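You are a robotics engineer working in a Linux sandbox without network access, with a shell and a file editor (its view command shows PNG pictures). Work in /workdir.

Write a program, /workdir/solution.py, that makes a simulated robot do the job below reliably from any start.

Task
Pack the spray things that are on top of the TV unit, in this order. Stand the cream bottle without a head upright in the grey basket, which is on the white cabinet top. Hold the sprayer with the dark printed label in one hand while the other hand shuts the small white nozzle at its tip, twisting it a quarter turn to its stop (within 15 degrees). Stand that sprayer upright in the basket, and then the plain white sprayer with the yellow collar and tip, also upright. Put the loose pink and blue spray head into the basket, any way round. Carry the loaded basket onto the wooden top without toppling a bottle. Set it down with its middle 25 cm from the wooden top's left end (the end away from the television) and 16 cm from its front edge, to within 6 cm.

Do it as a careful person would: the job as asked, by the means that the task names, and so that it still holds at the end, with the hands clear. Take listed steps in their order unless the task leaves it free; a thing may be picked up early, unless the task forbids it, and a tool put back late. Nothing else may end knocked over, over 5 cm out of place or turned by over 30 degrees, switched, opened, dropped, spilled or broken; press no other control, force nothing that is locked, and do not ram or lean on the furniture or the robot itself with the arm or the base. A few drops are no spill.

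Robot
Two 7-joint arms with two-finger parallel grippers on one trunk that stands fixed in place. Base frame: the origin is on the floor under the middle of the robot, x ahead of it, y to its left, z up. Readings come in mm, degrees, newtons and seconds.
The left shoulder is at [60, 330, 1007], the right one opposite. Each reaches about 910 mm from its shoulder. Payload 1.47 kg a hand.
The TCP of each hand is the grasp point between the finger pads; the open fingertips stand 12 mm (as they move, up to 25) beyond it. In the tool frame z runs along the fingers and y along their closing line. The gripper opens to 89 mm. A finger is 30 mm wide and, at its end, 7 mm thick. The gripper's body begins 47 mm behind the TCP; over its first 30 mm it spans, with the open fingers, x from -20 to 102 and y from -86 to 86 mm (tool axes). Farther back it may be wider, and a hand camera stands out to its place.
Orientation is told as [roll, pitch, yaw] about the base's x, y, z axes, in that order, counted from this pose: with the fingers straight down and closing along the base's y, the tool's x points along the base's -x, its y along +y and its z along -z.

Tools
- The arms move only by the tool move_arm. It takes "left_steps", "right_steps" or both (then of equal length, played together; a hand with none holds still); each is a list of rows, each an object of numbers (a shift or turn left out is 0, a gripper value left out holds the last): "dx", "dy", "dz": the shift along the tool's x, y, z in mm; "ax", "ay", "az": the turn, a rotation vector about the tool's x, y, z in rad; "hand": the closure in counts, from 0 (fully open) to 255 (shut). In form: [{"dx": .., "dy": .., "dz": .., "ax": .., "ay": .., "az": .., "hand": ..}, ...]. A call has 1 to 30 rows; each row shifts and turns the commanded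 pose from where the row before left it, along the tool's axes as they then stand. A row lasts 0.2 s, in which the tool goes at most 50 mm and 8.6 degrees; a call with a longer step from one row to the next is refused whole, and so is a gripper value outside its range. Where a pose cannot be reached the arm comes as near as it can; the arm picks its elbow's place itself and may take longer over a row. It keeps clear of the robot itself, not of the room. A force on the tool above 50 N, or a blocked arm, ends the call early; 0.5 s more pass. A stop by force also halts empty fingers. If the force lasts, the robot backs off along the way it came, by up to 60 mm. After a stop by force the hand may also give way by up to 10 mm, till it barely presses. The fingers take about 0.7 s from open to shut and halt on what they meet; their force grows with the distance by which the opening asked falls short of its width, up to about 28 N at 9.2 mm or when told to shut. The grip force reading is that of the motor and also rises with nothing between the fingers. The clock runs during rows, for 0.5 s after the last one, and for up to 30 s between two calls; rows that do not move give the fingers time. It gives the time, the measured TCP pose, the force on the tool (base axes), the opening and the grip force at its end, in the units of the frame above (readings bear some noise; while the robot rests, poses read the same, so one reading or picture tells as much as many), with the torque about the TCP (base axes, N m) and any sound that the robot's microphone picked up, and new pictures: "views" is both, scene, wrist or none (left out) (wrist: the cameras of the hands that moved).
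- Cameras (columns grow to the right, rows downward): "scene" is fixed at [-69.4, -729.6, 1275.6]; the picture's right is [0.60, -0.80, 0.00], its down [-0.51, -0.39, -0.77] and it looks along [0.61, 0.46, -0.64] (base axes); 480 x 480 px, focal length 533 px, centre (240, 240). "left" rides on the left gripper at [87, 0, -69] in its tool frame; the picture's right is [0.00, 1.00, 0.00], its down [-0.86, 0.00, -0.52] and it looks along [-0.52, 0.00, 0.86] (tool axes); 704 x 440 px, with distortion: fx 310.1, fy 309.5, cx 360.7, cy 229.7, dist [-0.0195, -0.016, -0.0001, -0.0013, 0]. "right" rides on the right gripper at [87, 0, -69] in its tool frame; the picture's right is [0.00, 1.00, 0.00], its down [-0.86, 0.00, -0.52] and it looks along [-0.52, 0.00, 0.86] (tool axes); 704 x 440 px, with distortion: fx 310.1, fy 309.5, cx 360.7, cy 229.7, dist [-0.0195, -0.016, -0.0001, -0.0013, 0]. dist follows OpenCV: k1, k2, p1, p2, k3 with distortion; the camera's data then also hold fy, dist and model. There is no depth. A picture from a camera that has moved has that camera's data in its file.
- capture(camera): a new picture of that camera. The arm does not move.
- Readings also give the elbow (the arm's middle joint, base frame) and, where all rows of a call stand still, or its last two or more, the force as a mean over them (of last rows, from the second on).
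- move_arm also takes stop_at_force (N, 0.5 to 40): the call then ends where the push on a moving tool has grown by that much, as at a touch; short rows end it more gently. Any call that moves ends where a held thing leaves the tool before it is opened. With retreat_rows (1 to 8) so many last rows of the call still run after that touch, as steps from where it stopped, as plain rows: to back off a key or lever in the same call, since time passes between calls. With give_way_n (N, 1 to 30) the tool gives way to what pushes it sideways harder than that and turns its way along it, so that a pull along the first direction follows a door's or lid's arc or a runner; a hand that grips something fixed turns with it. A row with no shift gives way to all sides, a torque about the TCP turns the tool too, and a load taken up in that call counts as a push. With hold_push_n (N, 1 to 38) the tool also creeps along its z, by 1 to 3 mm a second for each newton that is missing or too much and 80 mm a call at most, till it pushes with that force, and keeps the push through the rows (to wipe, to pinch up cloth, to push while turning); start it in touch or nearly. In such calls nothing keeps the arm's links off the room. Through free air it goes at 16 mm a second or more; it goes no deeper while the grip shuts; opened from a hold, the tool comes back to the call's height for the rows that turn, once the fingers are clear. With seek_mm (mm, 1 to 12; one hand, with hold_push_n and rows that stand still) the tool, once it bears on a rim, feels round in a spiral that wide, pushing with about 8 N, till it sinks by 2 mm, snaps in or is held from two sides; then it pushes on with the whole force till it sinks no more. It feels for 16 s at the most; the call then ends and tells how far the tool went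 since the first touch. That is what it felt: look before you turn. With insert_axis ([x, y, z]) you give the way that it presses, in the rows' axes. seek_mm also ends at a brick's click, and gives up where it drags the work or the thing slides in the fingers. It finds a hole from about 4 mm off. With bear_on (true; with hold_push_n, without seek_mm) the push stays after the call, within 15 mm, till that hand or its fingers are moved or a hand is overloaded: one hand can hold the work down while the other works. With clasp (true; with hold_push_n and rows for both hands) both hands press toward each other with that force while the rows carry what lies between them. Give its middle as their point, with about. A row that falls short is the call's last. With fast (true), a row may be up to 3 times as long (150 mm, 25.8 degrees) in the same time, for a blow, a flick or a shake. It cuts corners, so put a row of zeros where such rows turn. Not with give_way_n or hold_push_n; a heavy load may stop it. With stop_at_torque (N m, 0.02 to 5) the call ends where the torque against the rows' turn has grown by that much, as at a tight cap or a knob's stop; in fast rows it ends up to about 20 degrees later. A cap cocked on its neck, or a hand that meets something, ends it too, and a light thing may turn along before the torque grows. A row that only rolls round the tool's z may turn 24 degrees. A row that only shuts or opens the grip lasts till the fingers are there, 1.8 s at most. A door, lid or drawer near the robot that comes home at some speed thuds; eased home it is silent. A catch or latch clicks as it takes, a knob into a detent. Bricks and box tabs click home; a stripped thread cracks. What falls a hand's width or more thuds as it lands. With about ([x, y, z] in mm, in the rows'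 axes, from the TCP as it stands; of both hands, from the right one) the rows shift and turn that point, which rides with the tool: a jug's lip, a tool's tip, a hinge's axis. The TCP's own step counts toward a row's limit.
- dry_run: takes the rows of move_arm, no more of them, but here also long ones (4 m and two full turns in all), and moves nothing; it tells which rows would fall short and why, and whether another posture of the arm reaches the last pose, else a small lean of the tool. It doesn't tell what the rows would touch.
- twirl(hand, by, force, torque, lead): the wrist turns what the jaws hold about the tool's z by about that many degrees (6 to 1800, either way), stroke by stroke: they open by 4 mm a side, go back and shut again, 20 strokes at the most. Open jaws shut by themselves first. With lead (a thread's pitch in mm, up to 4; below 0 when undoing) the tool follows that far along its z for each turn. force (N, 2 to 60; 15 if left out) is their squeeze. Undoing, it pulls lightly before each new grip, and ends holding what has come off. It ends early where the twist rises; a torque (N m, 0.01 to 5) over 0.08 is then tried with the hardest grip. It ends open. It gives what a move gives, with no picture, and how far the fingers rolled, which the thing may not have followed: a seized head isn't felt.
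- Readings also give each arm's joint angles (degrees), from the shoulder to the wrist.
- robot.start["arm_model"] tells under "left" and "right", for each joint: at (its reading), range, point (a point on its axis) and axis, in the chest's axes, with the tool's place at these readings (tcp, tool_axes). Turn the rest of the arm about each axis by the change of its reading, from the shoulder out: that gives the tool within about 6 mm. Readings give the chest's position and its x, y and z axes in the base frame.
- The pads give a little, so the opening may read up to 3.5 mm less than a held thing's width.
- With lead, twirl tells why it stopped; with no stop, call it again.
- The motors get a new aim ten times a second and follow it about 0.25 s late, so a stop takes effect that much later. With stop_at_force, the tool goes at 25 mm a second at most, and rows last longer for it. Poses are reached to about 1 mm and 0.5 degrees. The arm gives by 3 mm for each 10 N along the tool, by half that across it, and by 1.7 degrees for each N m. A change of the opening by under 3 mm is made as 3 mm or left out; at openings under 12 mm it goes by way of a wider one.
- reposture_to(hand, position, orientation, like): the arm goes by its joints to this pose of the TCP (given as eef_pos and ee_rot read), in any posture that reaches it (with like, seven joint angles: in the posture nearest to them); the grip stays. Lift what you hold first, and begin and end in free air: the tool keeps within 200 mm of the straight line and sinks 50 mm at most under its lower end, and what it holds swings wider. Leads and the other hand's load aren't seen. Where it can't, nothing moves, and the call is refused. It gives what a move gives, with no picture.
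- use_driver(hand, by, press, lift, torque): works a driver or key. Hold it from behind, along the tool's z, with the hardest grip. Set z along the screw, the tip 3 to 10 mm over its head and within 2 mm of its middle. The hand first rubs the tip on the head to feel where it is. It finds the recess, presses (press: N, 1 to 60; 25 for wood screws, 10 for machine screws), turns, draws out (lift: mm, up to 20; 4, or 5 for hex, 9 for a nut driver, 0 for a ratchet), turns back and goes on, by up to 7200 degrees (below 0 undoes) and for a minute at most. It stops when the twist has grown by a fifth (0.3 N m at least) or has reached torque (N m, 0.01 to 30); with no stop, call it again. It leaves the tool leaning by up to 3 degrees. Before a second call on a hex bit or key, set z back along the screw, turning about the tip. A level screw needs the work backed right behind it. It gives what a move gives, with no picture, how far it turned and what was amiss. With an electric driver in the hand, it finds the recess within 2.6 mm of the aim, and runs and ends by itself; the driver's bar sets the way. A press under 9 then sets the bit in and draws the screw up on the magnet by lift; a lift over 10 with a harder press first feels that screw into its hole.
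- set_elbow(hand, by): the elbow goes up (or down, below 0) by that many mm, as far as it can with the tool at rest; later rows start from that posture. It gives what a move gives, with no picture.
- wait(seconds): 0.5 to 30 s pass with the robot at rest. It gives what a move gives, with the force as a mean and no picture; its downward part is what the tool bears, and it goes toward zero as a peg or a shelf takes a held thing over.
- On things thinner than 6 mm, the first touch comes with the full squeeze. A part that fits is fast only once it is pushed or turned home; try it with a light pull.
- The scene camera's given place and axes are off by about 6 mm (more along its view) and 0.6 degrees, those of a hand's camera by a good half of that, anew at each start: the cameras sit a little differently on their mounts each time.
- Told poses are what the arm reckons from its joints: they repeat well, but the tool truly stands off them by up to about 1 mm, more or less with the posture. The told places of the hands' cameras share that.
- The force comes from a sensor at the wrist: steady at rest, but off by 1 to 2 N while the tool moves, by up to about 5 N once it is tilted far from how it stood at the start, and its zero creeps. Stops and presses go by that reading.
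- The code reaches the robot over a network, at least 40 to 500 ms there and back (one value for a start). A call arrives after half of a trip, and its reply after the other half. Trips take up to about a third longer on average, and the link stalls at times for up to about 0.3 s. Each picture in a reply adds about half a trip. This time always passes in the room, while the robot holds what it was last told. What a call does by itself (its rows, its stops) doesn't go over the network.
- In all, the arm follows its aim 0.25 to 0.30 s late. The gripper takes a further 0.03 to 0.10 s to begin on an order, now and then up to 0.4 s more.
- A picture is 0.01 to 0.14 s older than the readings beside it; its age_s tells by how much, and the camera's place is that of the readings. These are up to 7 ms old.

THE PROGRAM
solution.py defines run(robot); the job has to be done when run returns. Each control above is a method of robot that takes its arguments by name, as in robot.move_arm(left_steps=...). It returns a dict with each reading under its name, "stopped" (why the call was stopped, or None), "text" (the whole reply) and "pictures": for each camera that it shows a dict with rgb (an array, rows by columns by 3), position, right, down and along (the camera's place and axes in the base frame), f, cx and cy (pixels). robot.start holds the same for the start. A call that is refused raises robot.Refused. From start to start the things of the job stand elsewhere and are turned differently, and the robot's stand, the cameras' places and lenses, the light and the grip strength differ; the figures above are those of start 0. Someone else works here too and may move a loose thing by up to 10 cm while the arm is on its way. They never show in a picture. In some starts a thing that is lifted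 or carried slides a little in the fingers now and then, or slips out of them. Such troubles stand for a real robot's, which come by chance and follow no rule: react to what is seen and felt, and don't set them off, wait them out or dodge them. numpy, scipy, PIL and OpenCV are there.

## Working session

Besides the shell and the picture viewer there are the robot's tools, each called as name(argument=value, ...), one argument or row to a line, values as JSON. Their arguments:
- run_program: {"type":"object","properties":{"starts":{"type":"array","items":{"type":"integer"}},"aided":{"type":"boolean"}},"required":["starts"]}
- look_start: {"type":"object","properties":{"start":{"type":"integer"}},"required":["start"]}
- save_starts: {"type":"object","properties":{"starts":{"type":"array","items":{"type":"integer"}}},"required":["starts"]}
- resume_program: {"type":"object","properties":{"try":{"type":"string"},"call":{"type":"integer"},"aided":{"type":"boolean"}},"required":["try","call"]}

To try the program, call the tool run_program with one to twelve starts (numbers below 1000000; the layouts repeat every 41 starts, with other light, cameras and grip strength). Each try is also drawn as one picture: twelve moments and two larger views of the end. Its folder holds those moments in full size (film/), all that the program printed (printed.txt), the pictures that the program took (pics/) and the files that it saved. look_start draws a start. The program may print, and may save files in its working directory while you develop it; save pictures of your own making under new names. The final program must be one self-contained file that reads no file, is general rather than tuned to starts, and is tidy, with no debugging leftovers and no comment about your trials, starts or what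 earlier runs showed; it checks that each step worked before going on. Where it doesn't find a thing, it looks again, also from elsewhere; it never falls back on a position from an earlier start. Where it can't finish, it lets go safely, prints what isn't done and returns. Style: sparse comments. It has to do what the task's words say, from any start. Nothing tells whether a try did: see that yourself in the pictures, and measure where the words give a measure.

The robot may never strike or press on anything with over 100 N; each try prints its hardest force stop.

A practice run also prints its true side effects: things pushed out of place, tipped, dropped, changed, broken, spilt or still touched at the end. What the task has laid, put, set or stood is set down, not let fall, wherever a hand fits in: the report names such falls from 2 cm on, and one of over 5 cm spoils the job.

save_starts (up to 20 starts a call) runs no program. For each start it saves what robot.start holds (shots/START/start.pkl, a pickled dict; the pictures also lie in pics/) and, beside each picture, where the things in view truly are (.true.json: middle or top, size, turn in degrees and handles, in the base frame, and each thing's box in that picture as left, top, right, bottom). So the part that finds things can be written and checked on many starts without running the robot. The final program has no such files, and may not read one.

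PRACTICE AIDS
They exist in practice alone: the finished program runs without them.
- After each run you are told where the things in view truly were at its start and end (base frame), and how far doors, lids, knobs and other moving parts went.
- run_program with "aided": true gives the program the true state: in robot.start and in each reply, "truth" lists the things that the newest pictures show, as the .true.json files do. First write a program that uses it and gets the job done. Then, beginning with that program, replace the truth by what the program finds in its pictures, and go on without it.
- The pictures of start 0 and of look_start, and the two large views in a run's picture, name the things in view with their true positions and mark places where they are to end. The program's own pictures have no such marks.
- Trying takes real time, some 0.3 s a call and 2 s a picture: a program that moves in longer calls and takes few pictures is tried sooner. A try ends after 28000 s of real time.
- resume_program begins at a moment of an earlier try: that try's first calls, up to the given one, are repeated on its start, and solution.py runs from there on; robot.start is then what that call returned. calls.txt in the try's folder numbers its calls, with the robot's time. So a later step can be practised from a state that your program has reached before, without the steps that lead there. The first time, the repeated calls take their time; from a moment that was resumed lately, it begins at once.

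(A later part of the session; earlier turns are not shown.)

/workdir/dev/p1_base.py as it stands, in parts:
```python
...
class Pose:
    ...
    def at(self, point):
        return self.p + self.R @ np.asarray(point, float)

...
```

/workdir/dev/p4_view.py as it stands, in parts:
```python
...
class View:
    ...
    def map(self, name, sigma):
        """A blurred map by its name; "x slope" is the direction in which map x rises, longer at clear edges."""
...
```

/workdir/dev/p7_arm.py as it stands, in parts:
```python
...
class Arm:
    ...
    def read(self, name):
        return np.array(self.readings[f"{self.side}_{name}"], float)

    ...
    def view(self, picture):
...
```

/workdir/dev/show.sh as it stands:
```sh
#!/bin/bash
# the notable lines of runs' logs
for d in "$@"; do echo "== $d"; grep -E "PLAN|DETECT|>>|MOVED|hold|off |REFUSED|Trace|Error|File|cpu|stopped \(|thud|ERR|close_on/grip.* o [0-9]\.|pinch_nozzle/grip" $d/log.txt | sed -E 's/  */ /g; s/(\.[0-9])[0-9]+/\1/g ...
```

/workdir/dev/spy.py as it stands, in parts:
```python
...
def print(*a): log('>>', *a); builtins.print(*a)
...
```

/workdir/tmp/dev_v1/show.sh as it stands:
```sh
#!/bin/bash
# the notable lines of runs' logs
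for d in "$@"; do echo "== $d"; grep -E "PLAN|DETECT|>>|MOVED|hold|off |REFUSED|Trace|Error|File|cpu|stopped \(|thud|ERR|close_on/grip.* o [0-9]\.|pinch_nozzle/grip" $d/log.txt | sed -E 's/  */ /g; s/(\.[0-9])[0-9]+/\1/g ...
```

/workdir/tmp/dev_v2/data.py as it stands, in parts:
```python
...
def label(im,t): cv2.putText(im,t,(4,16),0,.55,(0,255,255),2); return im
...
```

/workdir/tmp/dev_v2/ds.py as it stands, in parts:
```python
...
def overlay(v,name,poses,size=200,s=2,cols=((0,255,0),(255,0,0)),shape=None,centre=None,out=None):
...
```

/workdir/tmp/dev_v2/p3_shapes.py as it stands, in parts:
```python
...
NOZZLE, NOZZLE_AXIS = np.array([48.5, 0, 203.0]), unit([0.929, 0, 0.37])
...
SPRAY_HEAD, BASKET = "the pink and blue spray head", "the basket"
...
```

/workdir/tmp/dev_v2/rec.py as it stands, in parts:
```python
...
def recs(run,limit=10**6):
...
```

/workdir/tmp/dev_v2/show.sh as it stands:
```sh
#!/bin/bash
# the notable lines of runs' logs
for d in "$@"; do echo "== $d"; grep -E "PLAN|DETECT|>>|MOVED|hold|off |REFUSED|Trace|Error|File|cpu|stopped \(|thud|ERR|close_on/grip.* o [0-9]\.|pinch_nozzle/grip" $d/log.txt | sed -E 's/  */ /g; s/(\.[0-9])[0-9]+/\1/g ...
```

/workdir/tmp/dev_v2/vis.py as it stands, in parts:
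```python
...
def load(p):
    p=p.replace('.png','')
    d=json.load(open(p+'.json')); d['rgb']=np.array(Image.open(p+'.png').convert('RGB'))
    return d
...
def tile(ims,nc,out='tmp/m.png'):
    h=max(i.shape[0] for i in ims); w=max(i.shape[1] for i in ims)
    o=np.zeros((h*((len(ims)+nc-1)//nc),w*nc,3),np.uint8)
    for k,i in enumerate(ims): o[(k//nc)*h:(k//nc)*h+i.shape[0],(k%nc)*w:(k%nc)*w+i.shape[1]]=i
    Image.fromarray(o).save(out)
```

run_program(
  starts=[67,68,69,71,72,76,77,78],
  aided=true,
)

```text
start 67: the program ran to its end; ended at 500 s after 235 calls; force stops 0; side effects: none; picture: runs/019_start67/film.png
truly, at the start (base frame, mm): spray bottle middle [600.0, -131.0, 519.0], turned -90.0 degrees; grey basket top [640.0, 158.0, 423.0], turned 1.0 degrees; garden sprayer middle [600.0, -281.0, 519.0], turned -90.0 degrees; triggerless white spray head nozzle middle [600.0, -233.0, 645.0], turned to 90.0 degrees (shut 0.0, open 90.0); triggerless sprayer middle [600.0, -451.0, 519.0], turned -90.0 degrees; pink and blue spray head middle [732.0, 16.0, 513.0], turned 104.0 degrees; basket middle [640.0, 158.0, 473.0], turned 1.0 degrees; wooden tv unit top top [660.0, -340.0, 442.0], turned -90.0 degrees; ceiling light switch middle [803.0, 82.0, 625.0], turned to 6.0 degrees (shut -6.0, open 6.0); wall lights switch middle [803.0, 51.0, 625.0], turned to 6.0 degrees (shut -6.0, open 6.0); tv light switch middle [803.0, 20.0, 625.0], turned to 6.0 degrees (shut -6.0, open 6.0); triggerless yellow-tipped spray head nozzle middle [600.0, -403.0, 645.0], turned to 90.0 degrees (shut 0.0, open 90.0); triggerless white spray head middle [600.0, -277.0, 550.0], turned -90.0 degrees; triggerless yellow-tipped spray head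 middle [600.0, -447.0, 550.0], turned -90.0 degrees
truly, at the end (base frame, mm): spray bottle middle [728.0, 121.0, 500.0], turned -63.0 degrees; grey basket top [640.0, 158.0, 423.0], turned 1.0 degrees; garden sprayer middle [613.0, 186.0, 500.0], turned -136.0 degrees; triggerless white spray head nozzle middle [648.0, 220.0, 626.0], turned to 0.0 degrees (shut 0.0, open 90.0); triggerless sprayer middle [572.0, -124.0, 519.0], turned -90.0 degrees; pink and blue spray head middle [732.0, 16.0, 513.0], turned 104.0 degrees; basket middle [640.0, 158.0, 473.0], turned 1.0 degrees; wooden tv unit top top [660.0, -340.0, 442.0], turned -90.0 degrees; triggerless white spray head middle [616.0, 189.0, 531.0], turned -136.0 degrees; triggerless yellow-tipped spray head middle [572.0, -121.0, 550.0], turned -90.0 degrees; triggerless yellow-tipped spray head nozzle middle [572.0, -76.0, 645.0], turned to 90.0 degrees (shut 0.0, open 90.0); basket middle [470.0, 850.0, 813.0], turned -4.0 degrees
truly, parts that move: triggerless white spray head nozzle turns from 0 (shut) to 90 (open) degrees: 90 at the start, -0 to 90 on the way, 0 at the end; ceiling light switch turns from -6 (shut) to 6 (open) degrees: 6 at the start, 6 to 6 on the way, 6 at the end; wall lights switch turns from -6 (shut) to 6 (open) degrees: 6 at the start, 6 to 6 on the way, 6 at the end; tv light switch turns from -6 (shut) to 6 (open) degrees: 6 at the start, 6 to 6 on the way, 6 at the end; triggerless yellow-tipped spray head nozzle turns from 0 (shut) to 90 (open) degrees: 90 at the start, 90 to 90 on the way, 90 at the end; pink and blue spray head trigger turns from 0 (shut) to 20 (open) degrees: -0 at the start, -0 to -0 on the way, -0 at the end; pink and blue spray head nozzle turns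 from 0 (shut) to 90 (open) degrees: 90 at the start, 90 to 90 on the way, 90 at the end; left white drawer slides from 0 (shut) to 260 (open) mm: 0 at the start, 0 to 0 on the way, 0 at the end
Setback: the left arm fell short.
Setback: the place for the labelled sprayer has changed.
Stopping: too many tries.
Not done: packing the plain sprayer, packing the pink and blue spray head, carrying the basket.

start 68: the program ran to its end; ended at 775 s after 386 calls; force stops 0; side effects: none; picture: runs/019_start68/film.png
truly, at the start (base frame, mm): spray bottle middle [550.0, -243.0, 519.0], turned -90.0 degrees; grey basket top [586.0, 104.0, 423.0], turned 79.0 degrees; garden sprayer middle [550.0, -393.0, 519.0], turned -90.0 degrees; triggerless white spray head nozzle middle [550.0, -345.0, 645.0], turned to 90.0 degrees (shut 0.0, open 90.0); triggerless sprayer middle [550.0, -563.0, 519.0], turned -90.0 degrees; pink and blue spray head middle [728.0, -22.0, 464.0], turned 163.0 degrees; basket middle [586.0, 104.0, 473.0], turned 79.0 degrees; wooden tv unit top top [610.0, -340.0, 442.0], turned -90.0 degrees; triggerless white spray head middle [550.0, -389.0, 550.0], turned -90.0 degrees; tv light switch middle [753.0, 20.0, 625.0], turned to 6.0 degrees (shut -6.0, open 6.0); wall lights switch middle [753.0, 51.0, 625.0], turned to 6.0 degrees (shut -6.0, open 6.0); ceiling light switch middle [753.0, 82.0, 625.0], turned to 6.0 degrees (shut -6.0, open 6.0); triggerless yellow-tipped spray head nozzle middle [550.0, -515.0, 645.0], turned to 90.0 degrees (shut 0.0, open 90.0); triggerless yellow-tipped spray head middle [550.0, -559.0, 550.0], turned -90.0 degrees
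truly, at the end (base frame, mm): spray bottle middle [588.0, -225.0, 522.0], turned -57.0 degrees; grey basket top [615.0, -306.0, 445.0], turned 90.0 degrees; garden sprayer middle [642.0, -305.0, 522.0], turned -132.0 degrees; triggerless white spray head nozzle middle [675.0, -269.0, 648.0], turned to 0.0 degrees (shut 0.0, open 90.0); triggerless sprayer middle [574.0, -388.0, 522.0], turned -180.0 degrees; pink and blue spray head middle [672.0, -430.0, 540.0], turned 5.0 degrees; basket middle [615.0, -306.0, 495.0], turned 90.0 degrees; wooden tv unit top top [610.0, -340.0, 442.0], turned -90.0 degrees; triggerless yellow-tipped spray head middle [577.0, -388.0, 553.0], turned -180.0 degrees; triggerless yellow-tipped spray head nozzle middle [622.0, -388.0, 648.0], turned to 90.0 degrees (shut 0.0, open 90.0); triggerless white spray head middle [645.0, -302.0, 553.0], turned -132.0 degrees
truly, parts that move: triggerless white spray head nozzle turns from 0 (shut) to 90 (open) degrees: 90 at the start, -0 to 90 on the way, 0 at the end; tv light switch turns from -6 (shut) to 6 (open) degrees: 6 at the start, 6 to 6 on the way, 6 at the end; wall lights switch turns from -6 (shut) to 6 (open) degrees: 6 at the start, 6 to 6 on the way, 6 at the end; ceiling light switch turns from -6 (shut) to 6 (open) degrees: 6 at the start, 6 to 6 on the way, 6 at the end; triggerless yellow-tipped spray head nozzle turns from 0 (shut) to 90 (open) degrees: 90 at the start, 90 to 90 on the way, 90 at the end; pink and blue spray head trigger turns from 0 (shut) to 20 (open) degrees: -0 at the start, -0 to -0 on the way, -0 at the end; pink and blue spray head nozzle turns from 0 (shut) to 90 (open) degrees: 90 at the start, 90 to 90 on the way, 90 at the end; right white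 drawer slides from 0 (shut) to 260 (open) mm: 0 at the start, 0 to 0 on the way, 0 at the end
Setback: the labelled sprayer slipped out of the right hand.
Setback: the right arm was refused a move: it found no way there; nothing moved.
Setback: the basket was in the way of the pink and blue spray head.
Setback: the place for the pink and blue spray head has changed.
Setback: the place for the pink and blue spray head has changed.
Setback: the place for the pink and blue spray head has changed.
Setback: the basket and the cream bottle and the labelled sprayer and the plain sprayer may have moved.
Setback: no hand can reach the plain sprayer.
Setback: the pink and blue spray head may have moved.
Setback: the right arm was refused a move: it found no way there; nothing moved.
All done.

start 69: the program ran to its end; ended at 681 s after 351 calls; force stops 0; side effects: none; picture: runs/019_start69/film.png
truly, at the start (base frame, mm): spray bottle middle [548.0, -187.0, 519.0], turned 95.0 degrees; grey basket top [538.0, 98.0, 423.0], turned 149.0 degrees; garden sprayer middle [550.0, -398.0, 519.0], turned -90.0 degrees; triggerless white spray head nozzle middle [550.0, -350.0, 645.0], turned to 90.0 degrees (shut 0.0, open 90.0); triggerless sprayer middle [550.0, -568.0, 519.0], turned -90.0 degrees; pink and blue spray head middle [720.0, 60.0, 451.0], turned -115.0 degrees; basket middle [538.0, 98.0, 473.0], turned 149.0 degrees; wooden tv unit top top [610.0, -340.0, 442.0], turned -90.0 degrees; triggerless white spray head middle [550.0, -394.0, 550.0], turned -90.0 degrees; wall lights switch middle [753.0, 51.0, 625.0], turned to 6.0 degrees (shut -6.0, open 6.0); ceiling light switch middle [753.0, 82.0, 625.0], turned to 6.0 degrees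 (shut -6.0, open 6.0); tv light switch middle [753.0, 20.0, 625.0], turned to 6.0 degrees (shut -6.0, open 6.0); triggerless yellow-tipped spray head nozzle middle [550.0, -520.0, 645.0], turned to 90.0 degrees (shut 0.0, open 90.0); triggerless yellow-tipped spray head middle [550.0, -564.0, 550.0], turned -90.0 degrees; pink and blue spray head nozzle middle [687.0, -11.0, 502.0], turned to 90.0 degrees (shut 0.0, open 90.0)
truly, at the end (base frame, mm): spray bottle middle [557.0, 132.0, 500.0], turned 136.0 degrees; grey basket top [538.0, 98.0, 423.0], turned 149.0 degrees; garden sprayer middle [588.0, 19.0, 500.0], turned -136.0 degrees; triggerless white spray head nozzle middle [623.0, 52.0, 626.0], turned to 0.0 degrees (shut 0.0, open 90.0); triggerless sprayer middle [224.0, -1352.0, 41.0], turned -169.0 degrees; pink and blue spray head middle [720.0, 60.0, 451.0], turned -115.0 degrees; basket middle [538.0, 98.0, 473.0], turned 149.0 degrees; wooden tv unit top top [610.0, -340.0, 442.0], turned -90.0 degrees
truly, parts that move: triggerless white spray head nozzle turns from 0 (shut) to 90 (open) degrees: 90 at the start, -0 to 90 on the way, 0 at the end; wall lights switch turns from -6 (shut) to 6 (open) degrees: 6 at the start, 6 to 6 on the way, 6 at the end; ceiling light switch turns from -6 (shut) to 6 (open) degrees: 6 at the start, 6 to 6 on the way, 6 at the end; tv light switch turns from -6 (shut) to 6 (open) degrees: 6 at the start, 6 to 6 on the way, 6 at the end; triggerless yellow-tipped spray head nozzle turns from 0 (shut) to 90 (open) degrees: 90 at the start, 90 to 90 on the way, 90 at the end; pink and blue spray head nozzle turns from 0 (shut) to 90 (open) degrees: 90 at the start, 90 to 90 on the way, 90 at the end; pink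 and blue spray head trigger turns from 0 (shut) to 20 (open) degrees: -0 at the start, -0 to -0 on the way, -0 at the end; right white drawer slides from 0 (shut) to 260 (open) mm: 0 at the start, 0 to 0 on the way, 0 at the end
Setback: the plain sprayer slipped out of the right hand.
Setback: the plain sprayer is nowhere to be seen.
Setback: the plain sprayer is nowhere to be seen.
Setback: the plain sprayer is nowhere to be seen.
Stopping: too many tries.
Not done: packing the plain sprayer, packing the pink and blue spray head, carrying the basket.

start 71: the program ran to its end; ended at 407 s after 187 calls; force stops 0; side effects: none; picture: runs/019_start71/film.png
truly, at the start (base frame, mm): spray bottle middle [519.0, -127.0, 519.0], turned 94.0 degrees; grey basket top [527.0, 104.0, 423.0], turned 90.0 degrees; garden sprayer middle [512.0, -320.0, 519.0], turned -90.0 degrees; triggerless white spray head nozzle middle [512.0, -271.0, 645.0], turned to 90.0 degrees (shut 0.0, open 90.0); triggerless sprayer middle [512.0, -490.0, 519.0], turned -90.0 degrees; pink and blue spray head middle [673.0, 110.0, 442.0], turned 13.0 degrees; basket middle [527.0, 104.0, 473.0], turned 90.0 degrees; wooden tv unit top top [610.0, -340.0, 442.0], turned -90.0 degrees; triggerless white spray head middle [512.0, -316.0, 550.0], turned -90.0 degrees; triggerless yellow-tipped spray head nozzle middle [512.0, -441.0, 645.0], turned to 90.0 degrees (shut 0.0, open 90.0); wall lights switch middle [753.0, 51.0, 625.0], turned to 6.0 degrees (shut -6.0, open 6.0); ceiling light switch middle [753.0, 82.0, 625.0], turned to 6.0 degrees (shut -6.0, open 6.0); tv light switch middle [753.0, 20.0, 625.0], turned to 6.0 degrees (shut -6.0, open 6.0);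 triggerless yellow-tipped spray head middle [512.0, -486.0, 550.0], turned -90.0 degrees
truly, at the end (base frame, mm): spray bottle middle [574.0, -310.0, 522.0], turned -54.0 degrees; garden sprayer middle [655.0, -395.0, 522.0], turned 60.0 degrees; triggerless white spray head nozzle middle [630.0, -437.0, 648.0], turned to 0.0 degrees (shut 0.0, open 90.0); triggerless sprayer middle [652.0, -227.0, 522.0], turned 165.0 degrees; pink and blue spray head middle [570.0, -236.0, 538.0], turned -61.0 degrees; basket middle [611.0, -309.0, 495.0], turned -91.0 degrees; wooden tv unit top top [610.0, -340.0, 442.0], turned -90.0 degrees; triggerless white spray head middle [653.0, -398.0, 553.0], turned 60.0 degrees; triggerless yellow-tipped spray head middle [655.0, -228.0, 553.0], turned 165.0 degrees; triggerless yellow-tipped spray head nozzle middle [699.0, -240.0, 648.0], turned to 90.0 degrees (shut 0.0, open 90.0)
truly, parts that move: triggerless white spray head nozzle turns from 0 (shut) to 90 (open) degrees: 90 at the start, -0 to 90 on the way, 0 at the end; triggerless yellow-tipped spray head nozzle turns from 0 (shut) to 90 (open) degrees: 90 at the start, 90 to 90 on the way, 90 at the end; wall lights switch turns from -6 (shut) to 6 (open) degrees: 6 at the start, 6 to 6 on the way, 6 at the end; ceiling light switch turns from -6 (shut) to 6 (open) degrees: 6 at the start, 6 to 6 on the way, 6 at the end; tv light switch turns from -6 (shut) to 6 (open) degrees: 6 at the start, 6 to 6 on the way, 6 at the end; pink and blue spray head trigger turns from 0 (shut) to 20 (open) degrees: -0 at the start, -0 to -0 on the way, -0 at the end; pink and blue spray head nozzle turns from 0 (shut) to 90 (open) degrees: 90 at the start, 90 to 90 on the way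, 90 at the end; right white drawer slides from 0 (shut) to 260 (open) mm: 0 at the start, 0 to 0 on the way, 0 at the end
Setback: the basket was in the way of the pink and blue spray head.
Setback: the pink and blue spray head is not where it was.
Setback: the pink and blue spray head slipped out of the left hand.
All done.

start 72: the program ran to its end; ended at 387 s after 177 calls; force stops 0; side effects: none; picture: runs/019_start72/film.png
truly, at the start (base frame, mm): spray bottle middle [464.0, -170.0, 519.0], turned -90.0 degrees; grey basket top [525.0, 106.0, 423.0], turned 17.0 degrees; garden sprayer middle [464.0, -320.0, 519.0], turned -90.0 degrees; triggerless white spray head nozzle middle [464.0, -271.0, 645.0], turned to 90.0 degrees (shut 0.0, open 90.0); triggerless sprayer middle [464.0, -490.0, 519.0], turned -90.0 degrees; pink and blue spray head middle [600.0, -9.0, 524.0], turned 85.0 degrees; basket middle [525.0, 106.0, 473.0], turned 17.0 degrees; wooden tv unit top top [560.0, -340.0, 442.0], turned -90.0 degrees; ceiling light switch middle [703.0, 82.0, 625.0], turned to 6.0 degrees (shut -6.0, open 6.0); wall lights switch middle [703.0, 51.0, 625.0], turned to 6.0 degrees (shut -6.0, open 6.0); tv light switch middle [703.0, 20.0, 625.0], turned to 6.0 degrees (shut -6.0, open 6.0); triggerless white spray head middle [464.0, -316.0, 550.0], turned -90.0 degrees; triggerless yellow-tipped spray head nozzle middle [464.0, -441.0, 645.0], turned to 90.0 degrees (shut 0.0, open 90.0); triggerless yellow-tipped spray head middle [464.0, -486.0, 550.0], turned -90.0 degrees; pink and blue spray head trigger middle [599.0, -46.0, 480.0], turned to -0.0 degrees (shut 0.0, open 20.0); pink and blue spray head nozzle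 middle [598.0, -73.0, 456.0], turned to 90.0 degrees (shut 0.0, open 90.0)
truly, at the end (base frame, mm): spray bottle middle [527.0, -395.0, 522.0], turned -157.0 degrees; grey basket top [564.0, -308.0, 445.0], turned -90.0 degrees; garden sprayer middle [604.0, -310.0, 522.0], turned 133.0 degrees; triggerless white spray head nozzle middle [637.0, -346.0, 648.0], turned to 0.0 degrees (shut 0.0, open 90.0); triggerless sprayer middle [523.0, -222.0, 522.0], turned -122.0 degrees; pink and blue spray head middle [636.0, -397.0, 538.0], turned 43.0 degrees; basket middle [564.0, -308.0, 495.0], turned -90.0 degrees; wooden tv unit top top [560.0, -340.0, 442.0], turned -90.0 degrees; triggerless white spray head middle [607.0, -313.0, 553.0], turned 133.0 degrees; triggerless yellow-tipped spray head middle [525.0, -219.0, 553.0], turned -122.0 degrees; triggerless yellow-tipped spray head nozzle middle [549.0, -181.0, 648.0], turned to 90.0 degrees (shut 0.0, open 90.0); pink and blue spray head trigger middle [614.0, -417.0, 488.0], turned to -0.0 degrees (shut 0.0, open 20.0); pink and blue spray head nozzle middle [598.0, -433.0, 461.0], turned to 90.0 degrees (shut 0.0, open 90.0)
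truly, parts that move: triggerless white spray head nozzle turns from 0 (shut) to 90 (open) degrees: 90 at the start, -0 to 90 on the way, 0 at the end; ceiling light switch turns from -6 (shut) to 6 (open) degrees: 6 at the start, 6 to 6 on the way, 6 at the end; wall lights switch turns from -6 (shut) to 6 (open) degrees: 6 at the start, 6 to 6 on the way, 6 at the end; tv light switch turns from -6 (shut) to 6 (open) degrees: 6 at the start, 6 to 6 on the way, 6 at the end; triggerless yellow-tipped spray head nozzle turns from 0 (shut) to 90 (open) degrees: 90 at the start, 90 to 90 on the way, 90 at the end; pink and blue spray head trigger turns from 0 (shut) to 20 (open) degrees: -0 at the start, -0 to -0 on the way, -0 at the end; pink and blue spray head nozzle turns from 0 (shut) to 90 (open) degrees: 90 at the start, 90 to 90 on the way, 90 at the end; right white drawer slides from 0 (shut) to 260 (open) mm: 0 at the start, 0 to 0 on the way, 0 at the end
Setback: the cream bottle slipped out of the left hand.
Setback: the cream bottle may have moved.
Setback: the hand did not close well on the cream bottle.
All done.

start 76: the program ran to its end; ended at 380 s after 188 calls; force stops 0; side effects: none; picture: runs/019_start76/film.png
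truly, at the start (base frame, mm): spray bottle middle [500.0, -119.0, 519.0], turned -90.0 degrees; grey basket top [519.0, 111.0, 423.0], turned -90.0 degrees; garden sprayer middle [500.0, -269.0, 519.0], turned -90.0 degrees; triggerless white spray head nozzle middle [500.0, -220.0, 645.0], turned to 90.0 degrees (shut 0.0, open 90.0); triggerless sprayer middle [500.0, -439.0, 519.0], turned -90.0 degrees; pink and blue spray head middle [645.0, -37.0, 513.0], turned -177.0 degrees; basket middle [519.0, 111.0, 473.0], turned -90.0 degrees; wooden tv unit top top [560.0, -340.0, 442.0], turned -90.0 degrees; ceiling light switch middle [703.0, 82.0, 625.0], turned to 6.0 degrees (shut -6.0, open 6.0); wall lights switch middle [703.0, 51.0, 625.0], turned to 6.0 degrees (shut -6.0, open 6.0); tv light switch middle [703.0, 20.0, 625.0], turned to 6.0 degrees (shut -6.0, open 6.0); triggerless yellow-tipped spray head nozzle middle [500.0, -390.0, 645.0], turned to 90.0 degrees (shut 0.0, open 90.0); triggerless white spray head middle [500.0, -265.0, 550.0], turned -90.0 degrees; triggerless yellow-tipped spray head middle [500.0, -435.0, 550.0], turned -90.0 degrees; pink and blue spray head trigger middle [674.0, -36.0, 463.0], turned to -0.0 degrees (shut 0.0, open 20.0); pink and blue spray head nozzle middle [696.0, -35.0, 436.0], turned to 90.0 degrees (shut 0.0, open 90.0)
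truly, at the end (base frame, mm): spray bottle middle [601.0, -310.0, 522.0], turned -55.0 degrees; grey basket top [561.0, -310.0, 445.0], turned -90.0 degrees; garden sprayer middle [520.0, -226.0, 522.0], turned -118.0 degrees; triggerless white spray head nozzle middle [542.0, -183.0, 648.0], turned to 0.0 degrees (shut 0.0, open 90.0); triggerless sprayer middle [522.0, -393.0, 522.0], turned -16.0 degrees; pink and blue spray head middle [612.0, -382.0, 538.0], turned 90.0 degrees; basket middle [561.0, -310.0, 495.0], turned -90.0 degrees; wooden tv unit top top [560.0, -340.0, 442.0], turned -90.0 degrees; triggerless yellow-tipped spray head nozzle middle [475.0, -379.0, 648.0], turned to 90.0 degrees (shut 0.0, open 90.0); triggerless yellow-tipped spray head middle [518.0, -392.0, 553.0], turned -16.0 degrees; triggerless white spray head middle [521.0, -223.0, 553.0], turned -118.0 degrees; pink and blue spray head trigger middle [612.0, -411.0, 488.0], turned to -0.0 degrees (shut 0.0, open 20.0)
truly, parts that move: triggerless white spray head nozzle turns from 0 (shut) to 90 (open) degrees: 90 at the start, -0 to 90 on the way, 0 at the end; ceiling light switch turns from -6 (shut) to 6 (open) degrees: 6 at the start, 6 to 6 on the way, 6 at the end; wall lights switch turns from -6 (shut) to 6 (open) degrees: 6 at the start, 6 to 6 on the way, 6 at the end; tv light switch turns from -6 (shut) to 6 (open) degrees: 6 at the start, 6 to 6 on the way, 6 at the end; triggerless yellow-tipped spray head nozzle turns from 0 (shut) to 90 (open) degrees: 90 at the start, 90 to 90 on the way, 90 at the end; pink and blue spray head trigger turns from 0 (shut) to 20 (open) degrees: -0 at the start, -0 to -0 on the way, -0 at the end; pink and blue spray head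 nozzle turns from 0 (shut) to 90 (open) degrees: 90 at the start, 90 to 90 on the way, 90 at the end
Setback: the labelled sprayer slipped out of the right hand.
Setback: the plain sprayer may have moved.
All done.

start 77: the program ran to its end; ended at 312 s after 162 calls; force stops 0; side effects: none; picture: runs/019_start77/film.png
truly, at the start (base frame, mm): spray bottle middle [500.0, -219.0, 519.0], turned -90.0 degrees; grey basket top [520.0, 110.0, 423.0], turned -90.0 degrees; garden sprayer middle [500.0, -369.0, 519.0], turned -90.0 degrees; triggerless white spray head nozzle middle [500.0, -320.0, 645.0], turned to 90.0 degrees (shut 0.0, open 90.0); triggerless sprayer middle [500.0, -539.0, 519.0], turned -90.0 degrees; pink and blue spray head middle [637.0, -58.0, 535.0], turned 122.0 degrees; basket middle [520.0, 110.0, 473.0], turned -90.0 degrees; wooden tv unit top top [560.0, -340.0, 442.0], turned -90.0 degrees; triggerless white spray head middle [500.0, -365.0, 550.0], turned -90.0 degrees; triggerless yellow-tipped spray head nozzle middle [500.0, -490.0, 645.0], turned to 90.0 degrees (shut 0.0, open 90.0); triggerless yellow-tipped spray head middle [500.0, -535.0, 550.0], turned -90.0 degrees; tv light switch middle [703.0, 20.0, 625.0], turned to 6.0 degrees (shut -6.0, open 6.0); wall lights switch middle [703.0, 51.0, 625.0], turned to 6.0 degrees (shut -6.0, open 6.0); ceiling light switch middle [703.0, 82.0, 625.0], turned to 6.0 degrees (shut -6.0, open 6.0); pink and blue spray head trigger middle [653.0, -83.0, 485.0], turned to -0.0 degrees (shut 0.0, open 20.0)
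truly, at the end (base frame, mm): spray bottle middle [515.0, -230.0, 522.0], turned -93.0 degrees; grey basket top [562.0, -312.0, 445.0], turned -90.0 degrees; garden sprayer middle [601.0, -311.0, 522.0], turned -134.0 degrees; triggerless white spray head nozzle middle [635.0, -276.0, 648.0], turned to 0.0 degrees (shut 0.0, open 90.0); triggerless sprayer middle [519.0, -396.0, 522.0], turned -14.0 degrees; pink and blue spray head middle [621.0, -418.0, 538.0], turned -62.0 degrees; basket middle [562.0, -312.0, 495.0], turned -90.0 degrees; wooden tv unit top top [560.0, -340.0, 442.0], turned -90.0 degrees; triggerless yellow-tipped spray head nozzle middle [472.0, -384.0, 648.0], turned to 90.0 degrees (shut 0.0, open 90.0); triggerless yellow-tipped spray head middle [516.0, -395.0, 553.0], turned -14.0 degrees; triggerless white spray head middle [604.0, -309.0, 553.0], turned -134.0 degrees; pink and blue spray head trigger middle [607.0, -392.0, 488.0], turned to -0.0 degrees (shut 0.0, open 20.0)
truly, parts that move: triggerless white spray head nozzle turns from 0 (shut) to 90 (open) degrees: 90 at the start, -0 to 90 on the way, 0 at the end; triggerless yellow-tipped spray head nozzle turns from 0 (shut) to 90 (open) degrees: 90 at the start, 90 to 90 on the way, 90 at the end; tv light switch turns from -6 (shut) to 6 (open) degrees: 6 at the start, 6 to 6 on the way, 6 at the end; wall lights switch turns from -6 (shut) to 6 (open) degrees: 6 at the start, 6 to 6 on the way, 6 at the end; ceiling light switch turns from -6 (shut) to 6 (open) degrees: 6 at the start, 6 to 6 on the way, 6 at the end; pink and blue spray head trigger turns from 0 (shut) to 20 (open) degrees: -0 at the start, -0 to -0 on the way, -0 at the end; pink and blue spray head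 nozzle turns from 0 (shut) to 90 (open) degrees: 90 at the start, 90 to 90 on the way, 90 at the end; right white drawer slides from 0 (shut) to 260 (open) mm: 0 at the start, 0 to 0 on the way, 0 at the end
Setback: the cream bottle slipped out of the left hand.
All done.

start 78: the program ran to its end; ended at 311 s after 162 calls; force stops 0; side effects: none; picture: runs/019_start78/film.png
truly, at the start (base frame, mm): spray bottle middle [632.0, -247.0, 519.0], turned -2.0 degrees; grey basket top [590.0, 191.0, 423.0], turned 10.0 degrees; garden sprayer middle [600.0, -368.0, 519.0], turned -90.0 degrees; triggerless white spray head nozzle middle [600.0, -320.0, 645.0], turned to 90.0 degrees (shut 0.0, open 90.0); triggerless sprayer middle [600.0, -538.0, 519.0], turned -90.0 degrees; pink and blue spray head middle [749.0, 83.0, 513.0], turned 98.0 degrees; basket middle [590.0, 191.0, 473.0], turned 10.0 degrees; wooden tv unit top top [660.0, -290.0, 442.0], turned -90.0 degrees; ceiling light switch middle [803.0, 132.0, 625.0], turned to 6.0 degrees (shut -6.0, open 6.0); wall lights switch middle [803.0, 101.0, 625.0], turned to 6.0 degrees (shut -6.0, open 6.0); tv light switch middle [803.0, 70.0, 625.0], turned to 6.0 degrees (shut -6.0, open 6.0); triggerless white spray head middle [600.0, -364.0, 550.0], turned -90.0 degrees; pink and blue spray head trigger middle [753.0, 54.0, 463.0], turned to -0.0 degrees (shut 0.0, open 20.0)
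truly, at the end (base frame, mm): spray bottle middle [711.0, -257.0, 522.0], turned -35.0 degrees; grey basket top [666.0, -260.0, 445.0], turned -90.0 degrees; garden sprayer middle [623.0, -345.0, 522.0], turned 124.0 degrees; triggerless white spray head nozzle middle [650.0, -386.0, 648.0], turned to 0.0 degrees (shut 0.0, open 90.0); triggerless sprayer middle [626.0, -176.0, 522.0], turned 65.0 degrees; pink and blue spray head middle [727.0, -333.0, 538.0], turned 50.0 degrees; basket middle [666.0, -260.0, 495.0], turned -90.0 degrees; wooden tv unit top top [660.0, -290.0, 442.0], turned -90.0 degrees; triggerless white spray head middle [625.0, -348.0, 553.0], turned 124.0 degrees; triggerless yellow-tipped spray head nozzle middle [605.0, -220.0, 648.0], turned to 90.0 degrees (shut 0.0, open 90.0); triggerless yellow-tipped spray head middle [624.0, -180.0, 553.0], turned 65.0 degrees
truly, parts that move: triggerless white spray head nozzle turns from 0 (shut) to 90 (open) degrees: 90 at the start, -0 to 90 on the way, 0 at the end; ceiling light switch turns from -6 (shut) to 6 (open) degrees: 6 at the start, 6 to 6 on the way, 6 at the end; wall lights switch turns from -6 (shut) to 6 (open) degrees: 6 at the start, 6 to 6 on the way, 6 at the end; tv light switch turns from -6 (shut) to 6 (open) degrees: 6 at the start, 6 to 6 on the way, 6 at the end; pink and blue spray head trigger turns from 0 (shut) to 20 (open) degrees: -0 at the start, -0 to -0 on the way, -0 at the end; pink and blue spray head nozzle turns from 0 (shut) to 90 (open) degrees: 90 at the start, 90 to 90 on the way, 90 at the end; triggerless yellow-tipped spray head nozzle turns from 0 (shut) to 90 (open) degrees: 90 at the start, 90 to 90 on the way, 90 at the end; right white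 drawer slides from 0 (shut) to 260 (open) mm: 0 at the start, 0 to 0 on the way, 0 at the end
Setback: the plain sprayer slipped out of the right hand.
All done.
```

```bash
cd /workdir; W=170 dev/show.sh runs/019_start67 | head -50; grep -n -B6 -A6 "fell short" runs/019_start67/log.txt | cut -c1-170
```

```text
== runs/019_start67
 DETECT bask True bask e5.0/0
 DETECT id labe e4.2/2 slants [42, 27]
 DETECT id crea e3.3 slants [32, 31]
 DETECT id plai e1.8/4 slants [41, 27]
 DETECT crea True bask e5.0/0 labe e2.3/0 crea e3.4 plai e1.6/0
 DETECT head q0.2 e5.4 t148/157
 DETECT head q0.1 e46.0 t160/175
 DETECT head q0.6 e3.3 t174/1
 DETECT pink True bask e5.0/0 labe e2.3/0 crea e3.4 plai e1.6/0 pink e3.3 t174/1
PLAN cream bottle left w 37 cost 0.4 heading -37 tilt 45 goal [728.3 121.7 423. ] tilt 0 sway [0. 0. 0.]
 hold crea q0.5 e4.8 change [4.6 1.9]
PLAN labelled sprayer right w 19 cost 2.2 heading 90 tilt 41 goal [641.9 204.3 423. ] tilt 0 sway [0. 0. 0.]
 hold labe q0.2 e8.7/4 t4 change [9.7 4.8]
 hold hole [0. 0. 0.]
63 t180 l shut_nozzle/pinch_nozzle/grip [634.3 -41.9 695.6] F [ 0.9 0.2 -0.9] o 13.6 
>> Setback: left arm fell short.
 hold labe q0.5 e33.5/8 t12 change [41.9 13.1]
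>> Setback: place for labelled sprayer has changed.
 hold labe q0.5 e32.8/8 change [0.8 0.5]
 DETECT id labe e2.1/1 slants [41, 32]
 DETECT labe True bask e2.5/0 plai e1.6/0 pink e3.3 t174/1 crea e0.9 labe e1.1/0
PLAN plain sprayer right w 19 cost 3.7 heading 89 tilt 23 goal [ 571. -125.8 442. ] tilt 0 sway [0. 0. 0.]
 hold plai q0.7 e3.7/0 change [3.9 0.5]
PLAN plain sprayer right w 19 cost 8.3 heading 89 tilt 24 goal [ 571. -125.8 442. ] tilt 0 sway [0. 0. 0.]
 hold plai q0.7 e3.2/0 change [3.3 0.5]
PLAN plain sprayer right w 19 cost 13.3 heading 89 tilt 24 goal [ 571. -125.8 442. ] tilt 0 sway [0. 0. 0.]
 hold plai q0.7 e3.3/0 change [3.9 0.6]
PLAN plain sprayer right w 19 cost 18.3 heading 89 tilt 23 goal [ 571. -125.8 442. ] tilt 0 sway [0. 0. 0.]
 hold plai q0.7 e4.1/0 change [2.9 0.5]
PLAN plain sprayer right w 19 cost 23.3 heading 89 tilt 23 goal [ 571. -125.8 442. ] tilt 0 sway [0. 0. 0.]
 hold plai q0.7 e2.0/0 change [2.9 1. ]
PLAN plain sprayer right w 19 cost 28.3 heading 91 tilt 23 goal [ 571. -125.8 442. ] tilt 0 sway [0. 0. 0.]
 hold plai q0.7 e3.9/0 change [2.6 0.6]
PLAN plain sprayer right w 19 cost 33.3 heading 90 tilt 24 goal [ 571. -125.8 442. ] tilt 0 sway [0. 0. 0.]
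 hold plai q0.7 e3.4/0 change [2.1 0.5]
PLAN plain sprayer right w 19 cost 38.3 heading 89 tilt 24 goal [ 571. -125.8 442. ] tilt 0 sway [0. 0. 0.]
 hold plai q0.7 e2.7/0 change [2.7 0.6]
PLAN plain sprayer right w 19 cost 43.3 heading 89 tilt 23 goal [ 571. -125.8 442. ] tilt 0 sway [0. 0. 0.]
 hold plai q0.7 e3.6/0 change [3. 0.5]
PLAN plain sprayer right w 19 cost 48.3 heading 89 tilt 24 goal [ 571. -125.8 442. ] tilt 0 sway [0. 0. 0.]
 hold plai q0.7 e3.1/0 change [3.2 0.6]
>> Stopping: too many tries.
>> Not done: packing plain sprayer, packing head, carrying basket.
cpu 103.8 MB 332
112-79 t203 l twist/glide/glide [634.1 -42.7 696.9] F [1.3 0.9 8. ] o 13.6   
113-80 wait [-530.   50. -120.] [-330.  -50.    0.] [1.3 1.3 8.4] [ -1.4  -1.5 -10.1] 13.6 19.1
114-81 t206 l twist/glide/glide [634.1 -42.6 696.8] F [-0.2  0.8 10.4] o 13.6   
115-82 wait [-460.  150.   10.] [-590. -140. -140.] [-0.6  0.6 10.5] [  0.1  -0.8 -11.9] 13.6 19.1
116-83 t210 l pack/shut_nozzle/grip [634.  -42.4 699.8] F [ 0.4  0.6 -1.2] o 32.3   
117-84 t212 l shut_nozzle/glide/glide [633.7  16.6 706.6] F [ 0.1  0.2 -1.1] o 32.3   
118:>> Setback: the left arm fell short.
119-85 t216 l park/travel/travel [392.7 410.5 860.3] F [-0.3  0.  -0.3] o 32.3 0.0  
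120-86 t218 r set_down/travel/travel [635.3  48.2 799.7] F [-0.4 -0.4  0. ] o 19.1 1.0  
121-87 t221 r set_down/travel/travel [639.8 204.8 757. ] F [ 0.  -0.8 -0.3] o 19.1 1.0  
122-88 look r pack/set_down/look
123-   hold labe q0.56 e33.5/8 t12 change [41.9 13.1]
124-   match bask q0.57 e1.9/0 moved 4
```

```bash
cd /workdir && W=420 dev/show.sh runs/019_start68 | grep -vE "DETECT id|cpu" | cut -c1-420 | sed -n 4,70p
```

```text
 DETECT head q0.6 e4.5 t95/10
 DETECT pink True bask e3.1/0 labe e1.9/0 crea e1.1 plai e1.8/0 pink e4.5 t95/10
PLAN cream bottle right w 37 cost 0.5 heading 5 tilt 35 goal [564.9 196.9 423. ] tilt 0 sway [0. 0. 0.]
 hold crea q0.5 e5.1 change [4.2 0.5]
PLAN labelled sprayer right w 19 cost 0.7 heading 89 tilt 23 goal [624.5 96.7 423. ] tilt 0 sway [0. 0. 0.]
>> DROP ('labelled sprayer', 'low') [ 550.2 -376.7 678.9]
>> Setback: labelled sprayer slipped out of right hand.
 DETECT labe False bask e2.9/0 plai e1.8/0 pink e4.5 t95/10 crea e3.2
 DETECT labe False bask e2.9/0 plai e1.8/0 pink e4.5 t95/10 crea e3.2
 DETECT labe False bask e2.9/0 plai e1.8/0 pink e4.5 t95/10 crea e3.2
 DETECT labe False bask e2.9/0 plai e1.8/0 pink e4.5 t95/10 crea e3.2
 DETECT labe True bask e2.9/0 plai e1.8/0 pink e4.5 t95/10 crea e3.2 labe e10.6/2 t92
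PLAN labelled sprayer right w 37 cost 15.2 heading -126 tilt 38 goal [ 522.3 -207.4 442. ] tilt 0 sway [0. 0. 0.]
REFUSED reposture_to it found no way there; nothing moved [ 31.9 54.9 -6.1 100.3 -15.2 60.4 -0.7] {'hand': array('right', dtype='<U5'), 'position': array([ 527.8, -217.4, 703.1]), 'orientation': array([ 0.2, 54.7, -59.9]), 'like': array([ -17.6, 54. , 15.3, 94.5, 32.1, 71.4, -145.9])} ['pack', 'set_down', 'travel', 'travel'] [-12.2 -21. -2.4 160.1 3.2 31.5 -17. ]
>> Setback: right arm was refused a move: it found no way there; nothing moved.
 hold labe q0.5 e4.9/1 change [1.5 1.2]
PLAN labelled sprayer right w 19 cost 0.6 heading 13 tilt 30 goal [624.5 96.7 423. ] tilt 0 sway [0. 0. 0.]
 hold labe q0.5 e4.7/2 t1 change [5.9 2.4]
 hold hole [0. 0. 0.]
146 t314 l shut_nozzle/pinch_nozzle/grip [ 504.6 -134.5 696.9] F [-0.3 1.2 -0.7] o 14.7 
 hold labe q0.3 e6.1/2 change [2.1 0.2]
PLAN plain sprayer right w 19 cost 0.8 heading 89 tilt 17 goal [524.9 31.1 423. ] tilt 0 sway [0. 0. 0.]
 hold plai q0.6 e1.1/0 change [0.3 0.3]
PLAN basket left w 3.2 cost 0.4 heading -11 tilt 13 goal [512.8 182.7 420. ] tilt 0 sway 0
198 t404 l close_on/grip [478.9 134.7 485. ] F [-1.1 -0.2 -1. ] o 3.2 
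>> Setback: basket was in way of head.
PLAN head right w 4.4 cost 7.6 heading 23 tilt 34 goal [ 522.4 -127.4 494. ] tilt 92 sway [-50. 0. 0.]
214 t437 r close_on/grip [707. -34.1 479.3] F [ 0.2 -0.7 1.1] o 4.5 
 hold pink q0.7 e1.0 t93/8 change [ 2.7 10.3]
PLAN head right w 4.4 cost 1.7 heading -127 tilt 7 goal [537.8 92.5 518.9] tilt 155 sway [0. 0. 0.]
230 t472 r close_on/grip [561.6 -98.7 491.3] F [-0.2 0.1 -0.1] o 3.8 
 hold pink q0.6 e20.4 t162/103 change [18.1 17.7]
>> Setback: place for head has changed.
 hold pink q0.4 e17.4 t145/113 change [ 6.5 16.2]
>> Setback: place for head has changed.
 hold pink q0.7 e40.8 t168/107 change [24.8 24.2]
>> Setback: place for head has changed.
 hold pink q0.5 e42.1 t179/108 change [4.9 2.6]
 DETECT head q0.5 e2.8 t142/0
 DETECT pink True bask e61.2/1 crea e71.0 labe e93.4/143 plai e36.6/76 pink e2.8 t142/0
PLAN basket left w 3.2 cost 1.6 heading -25 tilt 13 goal [513. 257.7 420. ] tilt 0 sway 0
>> Setback: basket and cream bottle and labelled sprayer and plain sprayer may have moved.
 DETECT bask True bask e5.8/0 crea e27.6 labe e63.9/142 plai e74.1/77 pink e2.8 t142/0
 DETECT crea True bask e5.8/0 labe e63.9/142 plai e74.1/77 pink e2.8 t142/0 crea e2.1
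 DETECT labe True bask e5.8/0 plai e74.1/77 pink e2.8 t142/0 crea e2.1 labe e14.6/120 t54
 DETECT plai True bask e5.8/0 pink e2.8 t142/0 crea e2.1 labe e14.6/120 t54 plai e3.0/2 t59
PLAN basket right w 3.2 cost 1.6 heading 21 tilt 20 goal [ 612.2 -307.5 442. ] tilt 0 sway 0
302 t610 r close_on/grip [403.4 205.8 485.5] F [ 0.1 -0.7 0.2] o 3.2 
PLAN labelled sprayer right w 37 cost 13.0 heading 101 tilt 30 goal [ 661.1 -302.7 445. ] tilt 0 sway [-8.5 -8.5 0. ]
 hold labe q0.0 e10.4/112 change [8.6 1.1]
 DETECT labe True bask e5.4/0 pink e58.6 t142/38 crea e3.1 plai e20.6/32 t61 labe e2.0/0
 DETECT plai True bask e5.4/0 pink e58.6 t142/38 crea e3.1 labe e2.0/0 plai e8.0/1 t65
>> Setback: no hand can reach plain sprayer.
PLAN plain sprayer right w 19 cost 5.7 heading 88 tilt 35 goal [ 576.8 -387.4 445. ] tilt 0 sway [ -0. -12. 0.]
 hold plai q0.7 e5.1/1 change [0.8 0.2]
>> Setback: head may have moved.
REFUSED reposture_to it found no way there; nothing moved [-15.7 26.2 8. 138.1 -3.4 -13.6 -6.1] {'hand': array('right', dtype='<U5'), 'position': array([ 472.8, -411.7, 860. ]), 'orientation': array([ 0.5, 29.8, -179.8]), 'like': array([ 12.2, -9.5, -18.7, 159.3, 35.3, 0.1, -42.5])} ['look_at', 'park', 'travel', 'travel'] [-14.4 -21.1 0.1 160.2 4.4 31.4 -17.9]
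>> Setback: right arm was refused a move: it found no way there; nothing moved.
 DETECT head q0.2 e47.4 t142/169
 DETECT head q0.2 e47.5 t141/169
 DETECT head q0.4 e2.3 t173/1
 DETECT pink True bask e5.6/0 crea e3.1 labe e2.0/0 pink e2.3 t173/1
 hold plai q0.7 e4.2/1 change [1.4 0.2]
>> All done.
```

```bash
cd /workdir && sed -n 82,135p runs/019_start67/log.txt | cut -c1-150 | grep -v "twist/glide"; cat > tmp/d6.py <<'E'
exec(open('/workdir/dev/rec.py').read())
R=recs(sys.argv[1]); ims=[]
for n in map(int,sys.argv[2:]):
    r=[x for x in R if x.n==n][0]
    if r.load: name=r.load[0]; bel=r.view.tool@Pose(*r.load[1:])
    else: name=r.other[0]; bel=Pose(*r.other[1:])
    true=r.true.get(name,bel); print(n,name,'true tilt %.1f'%true.tilt,'bel-true',bel.p-true.p,'nozzle',bel.at(NOZZLE)-true.at(NOZZLE),'tool',r.view.tool.p)
    ims.append(label(overlay(r.view,name,[true,bel],size=330,s=1.4,centre=[0,0,60] if name==SPRAY_HEAD else [10,0,150]),str(n)))
tile(ims,3)
E
python3 tmp/d6.py 019_start67 58 59 88
```

```text
   match plai q0.61 e5.6/0 moved 6
52 t161 r close_on/glide/glide [ 599.6 -298.9  667.7] F [-0.4 -0.1  0.5] o 51.9   
53 t163 r close_on/glide/glide [ 598.5 -274.1  637.9] F [-0.6 -0.4  0.5] o 51.9   
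54 t165 r spy_close/close_on/grip [ 598.7 -274.5  638.1] F [-0.6 -0.4  0.6] o 19.1   
55 t167 r pick/glide/glide [ 597.  -274.4  761.2] F [-0.6 -0.4 -0.2] o 19.1   
56 t169 r shut_nozzle/travel/travel [ 631.1 -110.4  682.7] F [-0.7  0.1 -0.6] o 19.1 2.0  
57 t171 l pack/shut_nozzle/grip [392.9 409.5 860. ] F [-0.3  0.2  0.2] o 32.3   
58 t173 l shut_nozzle/travel/travel [631.7   6.5 718.9] F [ 0.6  0.1 -1.7] o 32.3 1.0  
59 look r pack/shut_nozzle/check_nozzle/look
60 look l pack/shut_nozzle/check_nozzle/look
   hold labe q0.29 e8.7/4 t4 change [9.7 4.8]
   hold hole [0. 0. 0.]
61 t177 l shut_nozzle/glide/glide [635.2 -22.8 702.9] F [ 0.8  0.5 -1.2] o 32.3   
62 t179 l pinch_nozzle/glide/glide [634.2 -41.9 695.5] F [ 0.6  0.4 -1.3] o 32.3   
63 t180 l shut_nozzle/pinch_nozzle/grip [634.3 -41.9 695.6] F [ 0.9  0.2 -0.9] o 13.6   
64 wait [-280.    0.  -40.] [-50. -30. -20.] [ 1.1  0.1 -0.8] [-1.3  0.3 -0.6] 13.6 19.1
66 wait [-220.   10.  -40.] [-160.  -90.   80.] [ 2.1 -0.3  0. ] [-2.8  0.4 -1.2] 13.6 19.1
68 wait [-220.   30.  -70.] [-300. -120.   50.] [ 2.3 -0.7  1.7] [-2.9  0.7 -2.9] 13.6 19.1
70 wait [-280.   10.  -90.] [-200.  -60.  140.] [3.1 0.  1.6] [-3.2  0.2 -2.9] 13.6 19.1
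72 wait [-220.    0.  -20.] [-290.  -70.   70.] [ 2.8 -0.4  2.6] [-3.2  0.3 -4. ] 13.6 19.1
74 wait [-200.  -10.   60.] [-370.  -60.   50.] [ 2.9 -0.3  3.6] [-3.3  0.6 -4.7] 13.6 19.1
76 wait [-380.  -10.  -10.] [-270.  -60.   90.] [ 2.9 -0.7  4. ] [-3.4  0.9 -5.3] 13.6 19.1
78 wait [-420.    0.   60.] [-390.  -40. -100.] [0.8 0.4 6.7] [-1.5 -0.4 -8.6] 13.6 19.1
80 wait [-530.   50. -120.] [-330.  -50.    0.] [1.3 1.3 8.4] [ -1.4  -1.5 -10.1] 13.6 19.1
82 wait [-460.  150.   10.] [-590. -140. -140.] [-0.6  0.6 10.5] [  0.1  -0.8 -11.9] 13.6 19.1
83 t210 l pack/shut_nozzle/grip [634.  -42.4 699.8] F [ 0.4  0.6 -1.2] o 32.3   
84 t212 l shut_nozzle/glide/glide [633.7  16.6 706.6] F [ 0.1  0.2 -1.1] o 32.3   
>> Setback: the left arm fell short.
85 t216 l park/travel/travel [392.7 410.5 860.3] F [-0.3  0.  -0.3] o 32.3 0.0  
86 t218 r set_down/travel/travel [635.3  48.2 799.7] F [-0.4 -0.4  0. ] o 19.1 1.0  
87 t221 r set_down/travel/travel [639.8 204.8 757. ] F [ 0.  -0.8 -0.3] o 19.1 1.0  
88 look r pack/set_down/look
   hold labe q0.56 e33.5/8 t12 change [41.9 13.1]
   match bask q0.57 e1.9/0 moved 4
>> Setback: the place for the labelled sprayer has changed.
89 t224 r set_down/travel/travel [640.9 208.5 769.5] F [-0.5 -0.9 -0.3] o 19.1 0.0  
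90 look r pack/set_down/look
   hold labe q0.50 e32.8/8 change [0.8 0.5]
   match bask q0.58 e3.1/0 moved 3
   match crea q0.67 e0.7 moved 1
   match pink q0.26 e5.5 t171/3 moved 7
91 t227 r set_down/glide/glide [641.5 205.7 658.1] F [-0.5 -0.7 -0.3] o 19.1   
92 t231 r set_down/glide/glide [641.8 205.8 620.5] F [-0.1 -0.3  0.7] o 19.1  stopped in row 15 (right hand): the force on the tool changed by as much
93 t233 r set_down/withdraw/grip [641.9 205.8 620.4] F [-0.1 -0.4  0.3] o 51.9   
94 t235 r withdraw/glide/glide [604.9 170.6 686.3] F [-0.5 -0.7  0.3] o 51.9   Traceback (most recent call last):
  File "/workdir/tmp/d6.py", line 4, in <module>
    r=[x for x in R if x.n==n][0]
      ~~~~~~~~~~~~~~~~~~~~~~~~^^^
IndexError: list index out of range
```

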